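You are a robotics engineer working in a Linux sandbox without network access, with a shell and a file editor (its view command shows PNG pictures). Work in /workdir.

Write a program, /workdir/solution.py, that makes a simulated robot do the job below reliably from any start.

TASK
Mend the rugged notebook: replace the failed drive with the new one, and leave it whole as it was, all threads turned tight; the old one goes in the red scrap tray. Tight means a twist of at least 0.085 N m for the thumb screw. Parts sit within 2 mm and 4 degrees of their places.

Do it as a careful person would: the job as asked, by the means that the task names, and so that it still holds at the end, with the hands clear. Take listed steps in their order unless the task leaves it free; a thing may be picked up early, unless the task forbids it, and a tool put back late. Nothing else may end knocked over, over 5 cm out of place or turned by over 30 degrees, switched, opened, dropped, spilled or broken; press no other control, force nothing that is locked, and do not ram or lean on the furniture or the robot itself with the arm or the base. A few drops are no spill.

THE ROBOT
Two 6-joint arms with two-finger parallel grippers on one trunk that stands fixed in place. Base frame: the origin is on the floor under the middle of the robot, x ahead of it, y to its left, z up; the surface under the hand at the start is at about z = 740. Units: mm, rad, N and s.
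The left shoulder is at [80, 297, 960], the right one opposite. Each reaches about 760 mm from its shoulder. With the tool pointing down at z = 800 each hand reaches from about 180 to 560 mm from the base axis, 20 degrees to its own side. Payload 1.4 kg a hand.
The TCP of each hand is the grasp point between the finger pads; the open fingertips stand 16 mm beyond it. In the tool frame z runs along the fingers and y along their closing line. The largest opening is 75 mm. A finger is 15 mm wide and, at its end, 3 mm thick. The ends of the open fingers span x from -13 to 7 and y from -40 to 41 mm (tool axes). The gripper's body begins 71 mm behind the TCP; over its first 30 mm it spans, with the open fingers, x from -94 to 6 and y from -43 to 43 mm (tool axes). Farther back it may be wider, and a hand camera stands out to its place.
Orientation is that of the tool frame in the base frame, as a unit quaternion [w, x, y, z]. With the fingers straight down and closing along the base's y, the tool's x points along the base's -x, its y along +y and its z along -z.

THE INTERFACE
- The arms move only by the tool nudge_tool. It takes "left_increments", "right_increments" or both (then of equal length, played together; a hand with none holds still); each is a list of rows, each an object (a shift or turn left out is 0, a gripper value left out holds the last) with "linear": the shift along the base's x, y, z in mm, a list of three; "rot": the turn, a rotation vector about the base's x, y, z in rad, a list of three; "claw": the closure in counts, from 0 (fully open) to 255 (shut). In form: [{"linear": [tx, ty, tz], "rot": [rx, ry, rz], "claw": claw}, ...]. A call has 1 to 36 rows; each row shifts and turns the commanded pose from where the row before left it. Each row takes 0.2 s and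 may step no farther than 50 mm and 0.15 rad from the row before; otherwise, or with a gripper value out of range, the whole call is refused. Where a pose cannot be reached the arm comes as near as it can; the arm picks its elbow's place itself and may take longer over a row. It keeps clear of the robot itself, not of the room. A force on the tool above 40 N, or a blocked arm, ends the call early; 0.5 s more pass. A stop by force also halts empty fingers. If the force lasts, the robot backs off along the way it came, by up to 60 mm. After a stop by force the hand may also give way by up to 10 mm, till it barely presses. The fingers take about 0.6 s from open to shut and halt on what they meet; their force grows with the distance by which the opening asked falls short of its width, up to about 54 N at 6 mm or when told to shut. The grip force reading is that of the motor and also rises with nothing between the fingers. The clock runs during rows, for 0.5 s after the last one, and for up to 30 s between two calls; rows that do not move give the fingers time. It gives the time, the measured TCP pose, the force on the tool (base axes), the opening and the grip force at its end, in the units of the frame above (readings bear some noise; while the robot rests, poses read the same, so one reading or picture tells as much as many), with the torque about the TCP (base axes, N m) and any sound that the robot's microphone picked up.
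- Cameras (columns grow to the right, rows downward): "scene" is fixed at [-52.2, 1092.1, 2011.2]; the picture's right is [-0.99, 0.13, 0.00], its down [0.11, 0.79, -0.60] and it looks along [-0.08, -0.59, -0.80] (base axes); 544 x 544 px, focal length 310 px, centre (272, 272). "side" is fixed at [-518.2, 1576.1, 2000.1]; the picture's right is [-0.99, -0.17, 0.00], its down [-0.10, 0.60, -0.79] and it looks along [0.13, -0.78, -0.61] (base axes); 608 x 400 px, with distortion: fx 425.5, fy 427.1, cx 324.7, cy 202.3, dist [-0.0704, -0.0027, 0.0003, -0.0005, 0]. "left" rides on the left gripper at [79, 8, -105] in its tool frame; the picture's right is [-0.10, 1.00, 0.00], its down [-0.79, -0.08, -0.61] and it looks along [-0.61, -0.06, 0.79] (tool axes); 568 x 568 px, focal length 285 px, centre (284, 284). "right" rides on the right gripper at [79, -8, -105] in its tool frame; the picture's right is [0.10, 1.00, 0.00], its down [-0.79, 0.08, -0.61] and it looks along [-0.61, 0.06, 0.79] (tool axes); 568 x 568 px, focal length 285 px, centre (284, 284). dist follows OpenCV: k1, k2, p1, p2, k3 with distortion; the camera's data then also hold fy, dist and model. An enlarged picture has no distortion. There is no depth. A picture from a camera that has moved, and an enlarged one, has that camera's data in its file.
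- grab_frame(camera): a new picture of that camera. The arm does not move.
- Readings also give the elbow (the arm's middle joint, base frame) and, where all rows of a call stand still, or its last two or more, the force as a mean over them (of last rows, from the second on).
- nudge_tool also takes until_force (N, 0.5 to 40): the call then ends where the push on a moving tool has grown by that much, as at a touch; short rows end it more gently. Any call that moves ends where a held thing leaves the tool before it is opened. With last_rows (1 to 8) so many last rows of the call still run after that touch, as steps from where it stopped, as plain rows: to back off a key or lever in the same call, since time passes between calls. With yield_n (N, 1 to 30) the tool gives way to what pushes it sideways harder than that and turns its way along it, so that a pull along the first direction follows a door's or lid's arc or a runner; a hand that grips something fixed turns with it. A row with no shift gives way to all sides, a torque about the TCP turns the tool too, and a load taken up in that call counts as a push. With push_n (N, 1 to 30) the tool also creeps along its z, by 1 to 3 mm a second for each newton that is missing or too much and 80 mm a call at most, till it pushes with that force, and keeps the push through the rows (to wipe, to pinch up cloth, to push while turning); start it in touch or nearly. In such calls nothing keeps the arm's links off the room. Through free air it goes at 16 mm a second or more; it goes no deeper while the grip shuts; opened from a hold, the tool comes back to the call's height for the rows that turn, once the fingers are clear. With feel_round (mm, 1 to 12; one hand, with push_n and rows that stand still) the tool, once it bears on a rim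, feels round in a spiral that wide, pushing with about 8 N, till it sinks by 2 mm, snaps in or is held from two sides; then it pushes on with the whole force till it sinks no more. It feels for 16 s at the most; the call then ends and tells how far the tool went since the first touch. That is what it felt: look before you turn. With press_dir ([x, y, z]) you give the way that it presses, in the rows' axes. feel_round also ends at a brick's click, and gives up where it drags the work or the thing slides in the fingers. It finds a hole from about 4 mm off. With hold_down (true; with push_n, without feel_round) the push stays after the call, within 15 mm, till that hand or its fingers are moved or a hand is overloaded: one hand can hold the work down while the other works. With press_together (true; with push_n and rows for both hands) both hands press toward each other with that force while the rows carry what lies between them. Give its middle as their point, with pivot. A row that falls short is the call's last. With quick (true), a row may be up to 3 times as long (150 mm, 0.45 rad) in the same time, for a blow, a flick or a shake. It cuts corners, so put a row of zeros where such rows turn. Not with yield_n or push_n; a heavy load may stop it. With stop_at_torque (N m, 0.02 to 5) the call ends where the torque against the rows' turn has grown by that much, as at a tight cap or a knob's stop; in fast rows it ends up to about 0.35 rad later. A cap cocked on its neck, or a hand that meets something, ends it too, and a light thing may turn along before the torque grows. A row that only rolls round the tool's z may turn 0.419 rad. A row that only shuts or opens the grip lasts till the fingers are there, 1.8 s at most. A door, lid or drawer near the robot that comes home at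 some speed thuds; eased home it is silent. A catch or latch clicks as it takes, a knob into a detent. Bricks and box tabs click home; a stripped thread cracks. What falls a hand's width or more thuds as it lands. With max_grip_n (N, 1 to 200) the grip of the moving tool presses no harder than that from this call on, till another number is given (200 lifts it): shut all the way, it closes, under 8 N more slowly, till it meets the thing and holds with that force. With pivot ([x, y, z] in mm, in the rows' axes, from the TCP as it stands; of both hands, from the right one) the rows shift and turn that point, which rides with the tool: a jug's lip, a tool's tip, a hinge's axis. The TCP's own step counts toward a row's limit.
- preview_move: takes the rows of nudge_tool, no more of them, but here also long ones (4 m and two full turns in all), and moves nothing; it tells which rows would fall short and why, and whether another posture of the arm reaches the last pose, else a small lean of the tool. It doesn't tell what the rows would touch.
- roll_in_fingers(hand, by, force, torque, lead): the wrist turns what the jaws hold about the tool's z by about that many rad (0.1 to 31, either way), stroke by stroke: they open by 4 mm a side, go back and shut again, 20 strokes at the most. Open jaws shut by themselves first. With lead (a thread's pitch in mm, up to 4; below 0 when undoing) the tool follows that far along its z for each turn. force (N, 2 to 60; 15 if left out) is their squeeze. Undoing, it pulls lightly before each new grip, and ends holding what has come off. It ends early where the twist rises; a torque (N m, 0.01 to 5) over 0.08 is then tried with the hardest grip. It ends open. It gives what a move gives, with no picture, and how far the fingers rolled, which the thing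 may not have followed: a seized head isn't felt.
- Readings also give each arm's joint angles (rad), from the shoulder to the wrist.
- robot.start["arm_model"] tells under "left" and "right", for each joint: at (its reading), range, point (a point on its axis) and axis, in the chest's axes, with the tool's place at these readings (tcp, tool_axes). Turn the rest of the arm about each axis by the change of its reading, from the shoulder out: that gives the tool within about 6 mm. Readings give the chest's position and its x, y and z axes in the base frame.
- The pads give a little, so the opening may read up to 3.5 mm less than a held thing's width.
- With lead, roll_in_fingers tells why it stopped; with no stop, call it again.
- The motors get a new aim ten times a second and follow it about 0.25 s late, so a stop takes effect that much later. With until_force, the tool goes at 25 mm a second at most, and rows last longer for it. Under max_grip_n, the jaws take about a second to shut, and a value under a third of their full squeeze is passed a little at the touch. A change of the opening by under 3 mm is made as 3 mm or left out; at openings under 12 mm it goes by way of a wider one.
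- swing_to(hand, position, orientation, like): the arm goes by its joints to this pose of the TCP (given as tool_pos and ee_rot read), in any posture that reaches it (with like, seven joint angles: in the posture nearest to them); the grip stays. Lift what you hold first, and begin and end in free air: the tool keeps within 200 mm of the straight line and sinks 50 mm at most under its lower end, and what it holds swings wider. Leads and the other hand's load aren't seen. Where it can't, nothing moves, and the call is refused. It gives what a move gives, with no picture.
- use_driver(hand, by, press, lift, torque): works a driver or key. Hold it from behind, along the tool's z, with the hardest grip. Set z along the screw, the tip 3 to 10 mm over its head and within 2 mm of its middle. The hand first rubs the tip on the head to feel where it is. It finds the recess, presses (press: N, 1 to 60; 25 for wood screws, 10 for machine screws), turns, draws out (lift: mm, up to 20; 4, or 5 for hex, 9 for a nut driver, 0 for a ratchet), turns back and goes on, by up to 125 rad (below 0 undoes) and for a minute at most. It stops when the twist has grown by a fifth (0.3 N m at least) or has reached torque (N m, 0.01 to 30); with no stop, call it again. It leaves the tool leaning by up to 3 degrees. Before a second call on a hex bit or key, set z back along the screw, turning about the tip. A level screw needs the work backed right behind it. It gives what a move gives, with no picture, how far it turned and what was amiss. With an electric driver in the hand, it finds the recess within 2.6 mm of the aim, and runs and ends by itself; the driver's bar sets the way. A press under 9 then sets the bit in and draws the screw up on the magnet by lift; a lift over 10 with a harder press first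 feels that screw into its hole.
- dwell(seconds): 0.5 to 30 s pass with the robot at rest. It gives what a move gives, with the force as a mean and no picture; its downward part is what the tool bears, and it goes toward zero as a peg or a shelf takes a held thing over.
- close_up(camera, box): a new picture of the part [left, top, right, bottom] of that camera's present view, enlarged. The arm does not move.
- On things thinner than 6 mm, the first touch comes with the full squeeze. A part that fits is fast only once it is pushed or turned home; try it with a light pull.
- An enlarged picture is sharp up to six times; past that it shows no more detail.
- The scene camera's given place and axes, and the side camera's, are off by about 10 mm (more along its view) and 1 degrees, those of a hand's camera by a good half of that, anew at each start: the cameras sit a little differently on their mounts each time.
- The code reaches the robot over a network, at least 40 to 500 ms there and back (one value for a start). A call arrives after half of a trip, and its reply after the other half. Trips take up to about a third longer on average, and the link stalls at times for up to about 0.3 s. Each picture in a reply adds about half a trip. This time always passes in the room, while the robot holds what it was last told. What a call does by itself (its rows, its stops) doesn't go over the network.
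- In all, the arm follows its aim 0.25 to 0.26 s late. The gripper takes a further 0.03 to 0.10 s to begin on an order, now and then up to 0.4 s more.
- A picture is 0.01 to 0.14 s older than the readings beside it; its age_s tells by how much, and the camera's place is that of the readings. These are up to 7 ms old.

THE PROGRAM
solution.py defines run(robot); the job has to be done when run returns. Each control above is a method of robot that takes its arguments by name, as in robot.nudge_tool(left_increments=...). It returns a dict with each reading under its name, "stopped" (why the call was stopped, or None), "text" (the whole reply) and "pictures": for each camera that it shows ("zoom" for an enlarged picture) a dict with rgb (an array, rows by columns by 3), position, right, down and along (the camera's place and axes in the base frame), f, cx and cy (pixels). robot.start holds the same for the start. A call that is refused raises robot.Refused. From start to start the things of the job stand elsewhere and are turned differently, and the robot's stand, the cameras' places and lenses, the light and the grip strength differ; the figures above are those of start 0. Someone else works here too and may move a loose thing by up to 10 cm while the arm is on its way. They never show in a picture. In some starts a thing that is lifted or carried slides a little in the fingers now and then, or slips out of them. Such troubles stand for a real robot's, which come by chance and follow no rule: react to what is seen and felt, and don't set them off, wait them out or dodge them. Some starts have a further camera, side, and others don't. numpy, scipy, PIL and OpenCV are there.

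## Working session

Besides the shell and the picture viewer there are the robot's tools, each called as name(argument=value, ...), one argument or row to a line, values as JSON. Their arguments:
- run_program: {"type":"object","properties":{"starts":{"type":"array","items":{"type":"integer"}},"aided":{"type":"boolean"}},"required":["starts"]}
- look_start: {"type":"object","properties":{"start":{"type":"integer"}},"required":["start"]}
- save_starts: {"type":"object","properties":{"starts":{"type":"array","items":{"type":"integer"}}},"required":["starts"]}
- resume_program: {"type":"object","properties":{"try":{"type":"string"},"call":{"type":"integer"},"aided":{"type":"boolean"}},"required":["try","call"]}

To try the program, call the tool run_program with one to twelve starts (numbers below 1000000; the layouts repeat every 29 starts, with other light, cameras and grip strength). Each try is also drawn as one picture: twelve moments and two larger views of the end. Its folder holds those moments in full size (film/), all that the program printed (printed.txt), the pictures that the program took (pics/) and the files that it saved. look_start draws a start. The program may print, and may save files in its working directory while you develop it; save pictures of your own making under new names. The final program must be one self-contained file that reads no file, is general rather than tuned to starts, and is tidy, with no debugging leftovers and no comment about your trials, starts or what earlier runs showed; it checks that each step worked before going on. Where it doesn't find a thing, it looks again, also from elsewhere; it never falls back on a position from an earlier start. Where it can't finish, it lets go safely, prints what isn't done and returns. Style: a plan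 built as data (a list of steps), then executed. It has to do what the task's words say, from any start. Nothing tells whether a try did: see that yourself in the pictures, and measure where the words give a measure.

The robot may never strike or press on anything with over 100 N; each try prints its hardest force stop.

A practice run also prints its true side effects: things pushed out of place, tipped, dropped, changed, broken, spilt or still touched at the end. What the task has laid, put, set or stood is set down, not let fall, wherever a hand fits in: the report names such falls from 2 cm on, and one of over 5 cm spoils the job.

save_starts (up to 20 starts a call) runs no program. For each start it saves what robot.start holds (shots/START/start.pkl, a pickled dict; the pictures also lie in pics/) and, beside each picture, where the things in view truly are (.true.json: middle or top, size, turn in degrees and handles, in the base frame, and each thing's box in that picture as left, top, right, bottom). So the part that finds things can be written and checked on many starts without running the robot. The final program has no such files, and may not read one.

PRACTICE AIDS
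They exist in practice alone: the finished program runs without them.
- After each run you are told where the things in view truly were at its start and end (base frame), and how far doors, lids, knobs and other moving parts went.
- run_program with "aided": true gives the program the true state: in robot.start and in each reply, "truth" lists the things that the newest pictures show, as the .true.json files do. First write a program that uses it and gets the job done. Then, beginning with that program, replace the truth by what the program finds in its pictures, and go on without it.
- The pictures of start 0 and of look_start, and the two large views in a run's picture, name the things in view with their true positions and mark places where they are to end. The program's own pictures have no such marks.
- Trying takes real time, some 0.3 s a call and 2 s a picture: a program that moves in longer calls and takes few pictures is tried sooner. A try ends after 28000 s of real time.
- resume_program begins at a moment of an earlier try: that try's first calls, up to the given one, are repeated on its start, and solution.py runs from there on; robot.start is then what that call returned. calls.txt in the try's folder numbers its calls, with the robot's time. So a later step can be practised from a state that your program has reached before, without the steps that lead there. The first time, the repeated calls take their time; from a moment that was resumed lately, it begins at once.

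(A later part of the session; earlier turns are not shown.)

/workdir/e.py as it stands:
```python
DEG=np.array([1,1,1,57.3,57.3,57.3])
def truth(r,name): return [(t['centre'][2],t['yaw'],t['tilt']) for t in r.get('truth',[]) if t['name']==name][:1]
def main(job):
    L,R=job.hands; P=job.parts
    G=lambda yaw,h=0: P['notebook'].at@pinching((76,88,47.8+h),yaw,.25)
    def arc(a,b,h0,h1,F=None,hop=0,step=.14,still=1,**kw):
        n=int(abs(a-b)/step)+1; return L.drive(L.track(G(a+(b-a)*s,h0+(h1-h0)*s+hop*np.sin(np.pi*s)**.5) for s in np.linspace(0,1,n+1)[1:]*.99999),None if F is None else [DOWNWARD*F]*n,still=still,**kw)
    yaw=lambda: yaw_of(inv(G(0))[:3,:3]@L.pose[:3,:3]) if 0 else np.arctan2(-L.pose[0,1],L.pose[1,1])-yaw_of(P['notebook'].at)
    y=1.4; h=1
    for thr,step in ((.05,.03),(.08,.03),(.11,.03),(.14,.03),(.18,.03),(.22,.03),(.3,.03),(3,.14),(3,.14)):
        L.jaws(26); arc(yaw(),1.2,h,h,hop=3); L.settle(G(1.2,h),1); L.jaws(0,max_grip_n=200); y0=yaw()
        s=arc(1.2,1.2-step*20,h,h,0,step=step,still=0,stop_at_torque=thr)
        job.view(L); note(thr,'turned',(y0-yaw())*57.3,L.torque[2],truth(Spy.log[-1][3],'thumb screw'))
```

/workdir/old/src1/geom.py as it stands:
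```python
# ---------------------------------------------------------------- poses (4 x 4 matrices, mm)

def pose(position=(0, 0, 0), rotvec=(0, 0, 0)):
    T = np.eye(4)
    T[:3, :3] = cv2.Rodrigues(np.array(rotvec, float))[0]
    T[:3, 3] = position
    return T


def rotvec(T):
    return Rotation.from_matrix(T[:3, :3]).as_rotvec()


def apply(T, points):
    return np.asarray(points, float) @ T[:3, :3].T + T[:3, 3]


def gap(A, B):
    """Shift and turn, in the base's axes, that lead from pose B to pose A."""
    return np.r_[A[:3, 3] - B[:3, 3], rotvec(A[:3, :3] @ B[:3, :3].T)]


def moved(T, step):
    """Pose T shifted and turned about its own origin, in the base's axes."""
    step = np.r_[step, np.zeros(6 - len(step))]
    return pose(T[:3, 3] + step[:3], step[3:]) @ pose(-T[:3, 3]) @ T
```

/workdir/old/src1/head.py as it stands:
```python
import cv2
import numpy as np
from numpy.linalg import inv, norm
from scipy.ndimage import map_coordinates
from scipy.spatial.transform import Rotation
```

```bash
cd /workdir && ls && wc -l src/*.py && cat build.py devhead.py dev.py
```

```text
an.py
an2.py
ba.py
build.py
dev.py
devhead.py
e.py
exp_head.py
kin.py
lagrep.py
m1.py
mont.py
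old
pics
runs
shots
show.py
solution.py
src
start0
summ.py
   56 src/geom.py
  198 src/hand.py
   10 src/head.py
   76 src/job.py
   46 src/model.py
  207 src/vision.py
  138 src/world.py
  731 total
# build.py [try mark] : src + devhead + e.py -> solution.py (dev); e.py defines main(job)
import sys,pickle,base64,zlib,os
SRC=['head','model0','geom','model','hand','vision','world','job']
def source(): return '\n\n'.join(open(f'/workdir/src/{f}.py').read() for f in SRC if os.path.exists(f'/workdir/src/{f}.py'))
if __name__=='__main__':
    s=source()+'\n\n'+open('/workdir/devhead.py').read()+open('/workdir/e.py').read(); state='None'
    if len(sys.argv)>2:
        d=pickle.load(open(f'/workdir/runs/{sys.argv[1]}/log.pkl','rb'))['marks'][sys.argv[2]]; print('resume at call',d['n'])
        state=repr(base64.b64encode(zlib.compress(pickle.dumps(d))))
    s+=f'''
STATE={state}
def run(robot):
    robot=Spy(robot)
    job=load(robot,pickle.loads(zlib.decompress(base64.b64decode(STATE)))) if STATE else Job(robot)
    try: main(job)
    except Exception:
        import traceback; print(traceback.format_exc())
    mark(job,'end'); flush()
'''
    compile(s,'solution.py','exec'); open('/workdir/solution.py','w').write(s)
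import pickle, base64, zlib, time
np.set_printoptions(precision=2, suppress=True, linewidth=220)
def _f(a):
    if isinstance(a, dict): return ' '.join(f'{getattr(k,"name",k)}:{_f(v)}' for k, v in a.items())
    if isinstance(a, (float, np.floating)): return f'{a:.2f}'
    return str(a)
class Spy:
    n = 0
    log = []
    def __init__(s, robot): s._r = robot; s.start = robot.start; s.Refused = robot.Refused
    def __getattr__(s, k):
        def call(**kw):
            r = getattr(s._r, k)(**kw); Spy.n += 1
            Spy.log.append((Spy.n, k, kw, {a: b for a, b in r.items() if a != 'pictures'}))
            if r.get('stopped'): note('STOP', r['stopped'][:150])
            extra = [a for a in r if 'sound' in a or 'reach' in a or 'heard' in a]
            if extra: note('EXTRA', {a: r[a] for a in extra})
            return r
        return call
def note(*a): print(f'[{Spy.n}]', *map(_f, a))
def dump(job):
    hs = [{k: v for k, v in h.__dict__.items() if k != 'robot'} for h in job.hands]
    ps = {n: {**{k: v for k, v in p.__dict__.items() if k not in ('boxes', 'rows', 'hand', 'slot')}, 'hand': p.hand and p.hand.name, 'slot': p.slot} for n, p in job.parts.items()}
    return pickle.loads(pickle.dumps(dict(n=Spy.n, hands=hs, parts=ps, doubt=job.doubt, memo=getattr(job, 'memo', None))))
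def load(robot, d, cls=None):
    job = object.__new__(cls or Job); job.robot = robot; job.hands = []
    for h in d['hands']:
        H = object.__new__(Hand); H.__dict__.update(pickle.loads(pickle.dumps(h))); H.robot = robot; job.hands.append(H)
    job.slots = {hand: slice(15 * k, 15 * k + 15) for k, hand in enumerate(job.hands)}
    job.parts = {name: Part(name, boxes, slice(30 + 6 * k, 36 + 6 * k)) for k, (name, boxes) in enumerate(SHAPES.items())}
    job.size = 30 + 6 * len(SHAPES); M = np.zeros((job.size, len(d['doubt']))); M[:30, :30] = np.eye(30)
    for n, p in d['parts'].items():
        if n in job.parts:
            P = job.parts[n]; M[P.slot, p['slot']] = np.eye(6)
            P.__dict__.update({k: v for k, v in p.items() if k not in ('hand', 'slot')}); P.hand = {None: None, 'left': job.hands[0], 'right': job.hands[1]}[p['hand']]
    job.doubt = M @ d['doubt'] @ M.T; job.memo = d.get('memo'); Spy.n = d['n']
    return job
MARKS = {}
VIEWS = {}
def mark(job, name): MARKS[name] = dump(job); note('== mark', name)
_view = World.view
def _spied_view(self, hand):
    v = _view(self, hand); VIEWS[Spy.n] = (hand.name, dump(self)); return v
World.view = _spied_view
def flush(): pickle.dump(dict(log=Spy.log, marks=MARKS, views=VIEWS), open('log.pkl', 'wb'))
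import glob,json,os,sys
from PIL import Image
import build
exec(build.source()); exec(open('/workdir/devhead.py').read())
def loadpic(fn):
    c=json.load(open(fn[:-4]+'.json')); c['rgb']=np.array(Image.open(fn).convert('RGB')); return c
def runlog(run): return pickle.load(open(f'/workdir/runs/{run}/log.pkl','rb'))
def save(im,fn='/tmp/a.png'): Image.fromarray(np.ascontiguousarray(im)).save(fn)
def picfile(run,n,log):
    ns=[l[0] for l in log['log'] if l[1] in('grab_frame','close_up')]
    fs=[f for f in sorted(glob.glob(f'/workdir/runs/{run}/pics/*.png'),key=lambda f:int(os.path.basename(f).split('_')[0])) if not os.path.basename(f).startswith('000')]
    return fs[len(fs)-len(ns)+ns.index(n)]
def getview(run,n,log=None):
    log=log or runlog(run); h,d=log['views'][n]; job=load(None,d); hand=job.hands[h=='right']
    v=View(loadpic(picfile(run,n,log)))
    for piece in gripper(hand.opening): v.hide(apply(inv(hand.mount),piece),int(5*v.f/285))
    return job,hand,v
def bright(rgb): return np.clip(255*(np.clip(rgb,0,255)/255)**0.7,0,255).astype(np.uint8)
def overlay(job,hand,view,k=2,sets=None):
    im=cv2.resize(bright(view.rgb),None,fx=k,fy=k,interpolation=cv2.INTER_CUBIC)
    im[cv2.resize(view.hidden,None,fx=k,fy=k)>0,2]//=2
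    sets=sets if sets is not None else [(e,inv(hand.mount)@job.relative(p,hand)[0]) for p,e in job.outline(hand,view).items()]
    for e,T in sets:
        for p,m in zip(e.project(T)[1],e.misses(T,2)[0]):
            col=(255,0,0) if not np.isfinite(m) else (0,255,0) if abs(m)<.6 else (255,200,0)
            cv2.circle(im,tuple(np.round(((p+.5)*k-.5)*16).astype(int)),16,col,-1,cv2.LINE_AA,4)
    return im[::-1,::-1]
def ortho(view,T,z,x0,x1,y0,y1,k=4):
    X,Y=np.meshgrid(np.arange(x1,x0,-1/k),np.arange(y1,y0,-1/k),indexing='ij')
    P=apply(T,np.dstack([X,Y,np.full_like(X,z)])); px=view.pixels(P).astype(np.float32)
    return cv2.remap(bright(view.rgb),px[...,0],px[...,1],cv2.INTER_CUBIC)
def gridded(im,x0,x1,y0,y1,k,grid=10):
    im=im.copy()
    for x in range(int(np.ceil(x0/grid))*grid,x1,grid):
        r=int(round((x1-x)*k)); cv2.putText(im,str(x),(0,r+4),0,.35,(255,0,255))
        for y in range(int(np.ceil(y0/grid))*grid,y1,grid):
            c=int(round((y1-y)*k)); cv2.drawMarker(im,(c,r),(255,0,255),cv2.MARKER_CROSS,4,1)
    for y in range(int(np.ceil(y0/grid))*grid,y1,grid):
        if k*grid>=35 or y%(2*grid)==0: cv2.putText(im,str(y),(int((y1-y)*k)-10,10),0,.35,(255,0,255))
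    return im
```

```bash
cd /workdir && cat src/head.py src/geom.py src/model.py src/hand.py
```

```text
from functools import cached_property
from itertools import product

import cv2
import numpy as np
from numpy.linalg import inv, norm
from scipy import fft
from scipy.ndimage import map_coordinates
from scipy.optimize import least_squares
from scipy.spatial.transform import Rotation
# ---------------------------------------------------------------- poses (4 x 4 matrices; mm and rad)

def pose(position=(0, 0, 0), turn=(0, 0, 0)):
    T = np.eye(4)
    T[:3, :3] = cv2.Rodrigues(np.array(turn, float))[0]
    T[:3, 3] = position
    return T


def placed(x, y, z, yaw=0.0):
    return pose((x, y, z), (0, 0, yaw))


def yaw_of(T):
    return np.arctan2(T[1, 0] - T[0, 1], T[0, 0] + T[1, 1])


def apply(T, points):
    return np.asarray(points, float) @ T[:3, :3].T + T[:3, 3]


def gap(A, B):
    """The shift and the turn, in the base's axes, that lead from pose B to pose A."""
    return np.r_[A[:3, 3] - B[:3, 3], Rotation.from_matrix(A[:3, :3] @ B[:3, :3].T).as_rotvec()]


def moved(T, step):
    """Pose T shifted, and turned about its own origin, in the base's axes."""
    step = np.r_[step, np.zeros(6 - len(step))]
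    return pose(T[:3, 3] + step[:3], step[3:]) @ pose(-T[:3, 3]) @ T


def raised(T, height):
    return moved(T, (0, 0, height))


def stepped(T, step):
    """Pose T shifted and turned in its own axes."""
    return T @ pose(step[:3], step[3:])


def pointing(position, yaw, tilt):
    """A tool pose: fingers down, then tilted about their closing line away from the camera, then turned by yaw."""
    return placed(*position, yaw) @ pose(turn=(0, np.pi - tilt, 0))


def eased(count):
    """Shares of a way, one for each row, that begin and end gently."""
    t = np.arange(1, count + 1) / count
    return t * t * (3 - 2 * t)


def carried(T):
    """The step, in its own axes, of a frame that rides at pose T on another, for each step of that other."""
    back = T[:3, :3].T
    return np.block([[back, -back @ np.cross(np.eye(3), T[:3, 3])], [0 * back, back]])
# ---------------------------------------------------------------- the things, as boxes

BENCH = 740.0
MAT, ALLOY, DARK, BLACK, GAP = (68, 108, 142), (132, 135, 142), (68, 70, 68), (36, 36, 38), (20, 20, 20)
WHITE, CREAM, YELLOW, WOOD, RED = (200, 200, 198), (212, 202, 158), (228, 204, 45), (196, 142, 84), (165, 38, 38)
STEEL, BEIGE = (175, 175, 175), (150, 138, 125)
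SOFT, SHARP, ROUND = 0, 1, 2


def box(x, y, z, colour, sharp=1):
    """A number for x or y stands for plus and minus it; one for z for a flat label."""
    x, y = (span if np.ndim(span) else (-span, span) for span in (x, y))
    return [*sorted(x), *sorted(y), *(z if np.ndim(z) else (z, z + 0.002)), *colour, sharp]


def disc(x, y, radius, z, colour):
    return box((x - radius, x + radius), (y - radius, y + radius), z, colour, ROUND)


SIDES = (1, -1)
SHAPES = {name: np.array(boxes, float) for name, boxes in {
    "bench": [box(2000, 2000, (-20, 0), MAT, SOFT)],
    "notebook": [
        *(box(107, (s * 119.7, s * 145.2), (6, 47.6), ALLOY) for s in SIDES),
        *(box(x, 119.7, (6, 47.6), ALLOY) for x in ((88.7, 107), (-44.2, -36.3), (-107, -100))),
        *(box((-100, -44.2), (s * 107.2, s * 119.7), (6, 47.6), ALLOY) for s in SIDES),
        *(box((a * 90.5, a * 109.5), (b * 128.5, b * 147.5), (6, 56), BLACK, SOFT) for a in SIDES for b in SIDES),
        box((90.6, 104), (37, 83.2), 47.6, CREAM), box(100, 120, (6, 25), GAP, SOFT), box(118, 156, (0, 6), DARK, SOFT)],
    "cover": [
        box(61, 118, (0, 4.8), DARK), box((-37.2, -14.8), (-100.1, -43.8), 4.8, WHITE), box(5.9, 31.6, (4.8, 13.2), BLACK),
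        box((-50, -12), (62, 112), 4.8, DARK, SOFT), *(disc(50, s * 88, 8.5, 4.8, BEIGE) for s in SIDES)],
    **{name: [disc(0, 0, 7, (0, 7.3), STEEL)] for name in ("left screw", "right screw")},
    "battery": [
        box(26, 105, (0, 27.8), DARK), box(7.3, 60.2, 27.8, YELLOW),
        *(box((26, 46), (s * 36.1, s * 54), (19.8, 23.4), DARK) for s in SIDES)],
}.items()}
SEATS = {"cover": placed(26.2, 0, 43), "battery": placed(-72, 0, 28),
         "left screw": placed(76.2, 88, 47.8), "right screw": placed(76.2, -88, 47.8)}


def gripper(opening):
    """The corners of the convex pieces of the gripper, in the tool's frame."""
    tip = [(x, y, z) for x, wide, z in ((7, 3.5, 17), (-7, 3.5, 17), (7, 8, -15), (-34, 8, -15)) for y in (0, wide)]
    root = tip[4:] + [(7, 0, -70), (-80, 0, -70), (7, 38, -66), (7, 38, -72)]
    fingers = [(np.array(piece) + [0, opening / 2, 0]) * [1, side, 1] for piece in (tip, root) for side in SIDES]
    return fingers + [np.array(list(product((7, -94), (55, -55), (-65, -130))), float)]
# ---------------------------------------------------------------- an arm with soft joints, and where its tool truly is

JOINTS = [0, 1, 3, 4, 5, 6]
STIFFNESS = np.array([80e3, 80e3, 80e3, 10e3, 10e3, 10e3])      # N mm a rad
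FRICTION = np.array([5.5, 13, 11, 7, 5, 7]) * 1e-3              # rad by which a joint trails its aim
TREMOR = np.array([2.5, 3, 5.5, 4.5, 2.5, 3]) * 1e-3            # rad by which it lands elsewhere each time
BACKLASH = np.array([2.9, 0.4, 0.4, 0.4, 1.0, 1.0]) * 1e-3      # rad by which a link trails its motor
COARSE = np.array([True, True, True, False, False, False])      # joints that can't make fine steps
ERROR_SPREAD = np.r_[5, 5, 5, np.full(6, 0.02), np.full(3, 3.0), 0.03, 0.03, 0.05]
ERROR_DRIFT = np.r_[np.full(3, 0.3), np.full(6, 0.001), np.full(3, 0.3), np.full(3, 0.002)]
OPEN = 75.0
DOWNWARD = np.array([0, 0, -1, 0, 0, 0])


class Trouble(Exception):
    """A step can't be done."""


class Hand:
    """One arm. Its poses are the true ones, which an error model, fed by the pictures, gets from the readings."""

    def __init__(self, robot, name):
        start, model = robot.start, robot.start["arm_model"][name]
        chest = np.array(start["chest position"])
        self.robot, self.name, self.side = robot, name, 1 if name == "left" else -1
        self.zero, self.limits = np.array(model["at"])[JOINTS], np.array(model["range"])[JOINTS]
        self.limits = np.clip(self.limits + [0.03, -0.03], [[-9], [-9], [0.4], [-9], [-9], [-9]], 9)
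        self.points, axes = np.array(model["point"])[JOINTS] + chest, np.array(model["axis"])[JOINTS]
        self.axes = axes / norm(axes, axis=1, keepdims=True)
        self.home = pose(model["tcp"] + chest, Rotation.from_matrix(np.array(model["tool_axes"]).T).as_rotvec())
        self.error, self.wander = np.zeros(15), ERROR_SPREAD ** 2
        self.lag, self.lag_doubt = np.array([0 * FRICTION, FRICTION]), np.array([FRICTION, 0.3 * FRICTION]) ** 2
        self.play, self.adrift = np.zeros(6), False
        self.motors = np.array(start[name + "_joint angles"])[JOINTS]
        self.read(start)
        self.aim = self.read_pose
        self.mount = inv(self.read_pose) @ camera_pose(start["pictures"][name])

    # -- kinematics

    def nominal(self, q):
        """The tool's pose at these joint angles by the arm's model, and how it changes with them."""
        T, axes, points = np.eye(4), np.empty((6, 3)), np.empty((6, 3))
        for k, angle in enumerate(q - self.zero):
            axes[k], points[k] = T[:3, :3] @ self.axes[k], apply(T, self.points[k])
            joint = pose(turn=self.axes[k] * angle)
            joint[:3, 3] = self.points[k] - joint[:3, :3] @ self.points[k]
            T = T @ joint
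        T = T @ self.home
        return T, np.r_[np.cross(axes, T[:3, 3] - points).T, axes.T]

    def true(self, q):
        T, J = self.nominal(q + self.error[3:9])
        return stepped(pose(self.error[:3]) @ T, self.error[9:]), J

    @property
    def links(self):
        return self.motors + self.play

    @property
    def pose(self):
        return self.true(self.links)[0]

    def bearing(self, T):
        return np.arctan2(*(T[1::-1, 3] - self.points[0, 1::-1]))

    def solve(self, T, q=None):
        """The joint angles that come nearest to pose T, and by how much (mm) they miss it."""
        if q is None:
            bearing = self.bearing(T)
            roll = (np.arctan2(-T[0, 1], T[1, 1]) - bearing + np.pi) % (2 * np.pi) - np.pi
            q = np.array([-bearing, 0.6, 1.5, 0.6, np.pi / 2, roll])
        weights = np.array([1, 1, 1, 200, 200, 200])
        for _ in range(40):
            now, J = self.true(q)
            miss, J = gap(T, now) * weights, J * weights[:, None]
            step = np.linalg.solve(J.T @ J + 25 * np.eye(6), J.T @ miss)
            before, q = q, np.clip(q + step * min(1, 0.3 / (np.abs(step).max() + 1e-12)), *self.limits.T)
            if np.abs(q - before).max() < 3e-5:
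                break
        return q, norm(miss)

    def sway(self):
        """How the tool's pose, in its own axes, follows the error."""
        T, J = self.true(self.links)
        return np.hstack([np.kron(np.eye(2), T[:3, :3].T) @ np.hstack([np.eye(6, 3), J]), np.eye(6)])

    # -- moving

    def read(self, reply):
        w, x, y, z = reply[self.name + "_ee_rot"]
        self.read_pose = pose(reply[self.name + "_tool_pos"], Rotation.from_quat([x, y, z, w]).as_rotvec())
        q = np.array(reply[self.name + "_joint angles"])[JOINTS]
        T, J = self.nominal(q)
        q = q + J[:3].T @ np.linalg.solve(J[:3] @ J[:3].T + 1e4 * np.eye(3), gap(self.read_pose, T)[:3])
        travel = q - self.motors
        self.motors, self.play = q, np.clip(self.play - travel, -BACKLASH, BACKLASH)
        self.wander = self.wander + ERROR_DRIFT ** 2 * min(0.05 + 2 * np.abs(travel).max(), 1)
        self.lag_doubt += (np.array([[0.25], [0.12]]) * FRICTION) ** 2 * min(0.1 + 2 * np.abs(travel).max(), 1)
        self.opening = reply[self.name + "_opening"]
        self.force = np.array(reply.get(self.name + "_mean force", reply[self.name + "_contact_force"]))
        self.torque = np.array(reply[self.name + "_torque"])

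    def drive(self, path, loads=None, opening=None, still=0, **options):
        """Plays joint angles, one set a row, led by what friction and the wanted loads on the work will take."""
        rows, aims, way, last = [], [], np.zeros(6), self.links
        for k, q in enumerate(path):
            moving = np.abs(q - last) > 1e-3
            way, last = np.where(moving, np.sign(q - last), way), np.where(moving, q, last)
            motors = q + np.where(way, way * BACKLASH, -self.play)
            lead = self.lag[0] + way * self.lag[1]
            if loads is not None:
                lead = lead + self.nominal(q)[1].T @ loads[k] / STIFFNESS
            before = aims[-1] if aims else self.aim
            step = gap(self.nominal(motors + lead)[0], before)
            count = int(max(norm(step[:3]) / 48, norm(step[3:]) / 0.145)) + 1
            rows += [{"linear": list(step[:3] / count), "rot": list(step[3:] / count)}] * count
            aims += [moved(before, step * (n + 1) / count) for n in range(count)]
        rows += [{"linear": [0, 0, 0]}] * still
        aims += [aims[-1] if aims else self.aim] * still
        if opening is not None:
            rows = [{**row, "claw": int(np.clip(255 * (1 - opening / OPEN), 0, 255))} for row in rows]
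        for first in range(0, len(rows), 36):
            reply = self.robot.nudge_tool(**{self.name + "_increments": rows[first:first + 36]}, **options)
            self.read(reply)
            self.aim = aims[first:first + 36][-1]
            if reply["stopped"]:
                self.aim, self.adrift = self.nominal(self.motors + self.lag[0])[0], True
                return reply["stopped"]
        if loads is None and way.any():
            self.adapt(motors - self.motors, way)
        return None

    def adapt(self, shortfall, way):
        """Learns from a move through free air by how much each joint trails its aim."""
        if self.adrift:
            self.aim, self.adrift = self.nominal(self.motors + self.lag[0] + way * self.lag[1])[0], False
            self.lag_doubt[0] += FRICTION ** 2
            return
        gain = np.abs(way) * self.lag_doubt / (self.lag_doubt.sum(0) + TREMOR ** 2)
        self.lag = self.lag + gain * shortfall * [np.ones(6), way]
        self.lag[1] = np.clip(self.lag[1], 0.5 * FRICTION, 2 * FRICTION)
        self.lag_doubt = self.lag_doubt * (1 - gain)

    def track(self, poses):
        path = [self.links]
        for T in poses:
            path.append(self.solve(T, path[-1])[0])
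        return path[1:]

    def line(self, T, speed, start=None):
        """Joint angles along the straight way to pose T, at about this speed (mm a second)."""
        start = self.pose if start is None else start
        step = gap(T, start)
        count = int(np.ceil(max(norm(step[:3]), 250 * norm(step[3:])) / (0.2 * speed))) + 1
        return self.track(moved(start, step * share) for share in eased(count))

    def travel(self, T, speed=120, opening=None):
        """Goes through free air to pose T: straight with the TCP, and turning the way that the wrist can."""
        start, begin, (end, _) = self.pose, self.links, self.solve(T)
        step, path = gap(T, start), []
        count = int(np.ceil(max(norm(step[:3]), 200 * np.abs(end - begin).max()) / (0.2 * speed))) + 2
        for share in eased(count):
            q = begin + share * (end - begin)
            between = self.true(q)[0]
            between[:3, 3] = start[:3, 3] + share * step[:3]
            path.append(self.solve(between, q)[0])
        return self.drive(path, opening=opening, still=2)

    def settle(self, T, within=0.7, span=30.0, point=(0, 0, 0), tries=6):
        """Corrects in free air till a point of the tool, and a level thing of this span round it, are at pose T."""
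        weights = np.array([1, 1, 0.25, 0.15 * span + 10, 0.15 * span + 10, span])
        for attempt in range(tries + 1):
            now, J = self.true(self.links)
            miss = gap(T @ pose(point), now @ pose(point)) * weights
            if norm(miss) < within or attempt == tries:
                return norm(miss)
            J[:3] += np.cross(J[3:].T, now[:3, :3] @ point).T
            J = J * weights[:, None]
            step = np.linalg.solve(J.T @ J + np.diag(np.where(COARSE, 1e9, 400)), J.T @ miss)
            if norm(miss - J @ step) > 0.7 * within:
                step = np.linalg.solve(J.T @ J + 400 * np.eye(6), J.T @ miss)
            self.drive([self.links + step], still=2)

    def press(self, T, force, speed=20, opening=None):
        """Goes straight to pose T, where it is to meet something, and bears down on that with this force."""
        path = self.line(T, speed)
        rows = int(abs(force) / 4) + 1
        loads = [np.zeros(6)] * len(path) + [DOWNWARD * force * (k + 1) / rows for k in range(rows)]
        return self.drive(path + path[-1:] * rows, loads, opening, still=1)

    def jaws(self, opening, **options):
        self.drive([], opening=opening, still=2, **options)


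def camera_pose(picture):
    axes = np.array([picture["right"], picture["down"], picture["along"]]).T
    return pose(picture["position"], Rotation.from_matrix(axes).as_rotvec())
```

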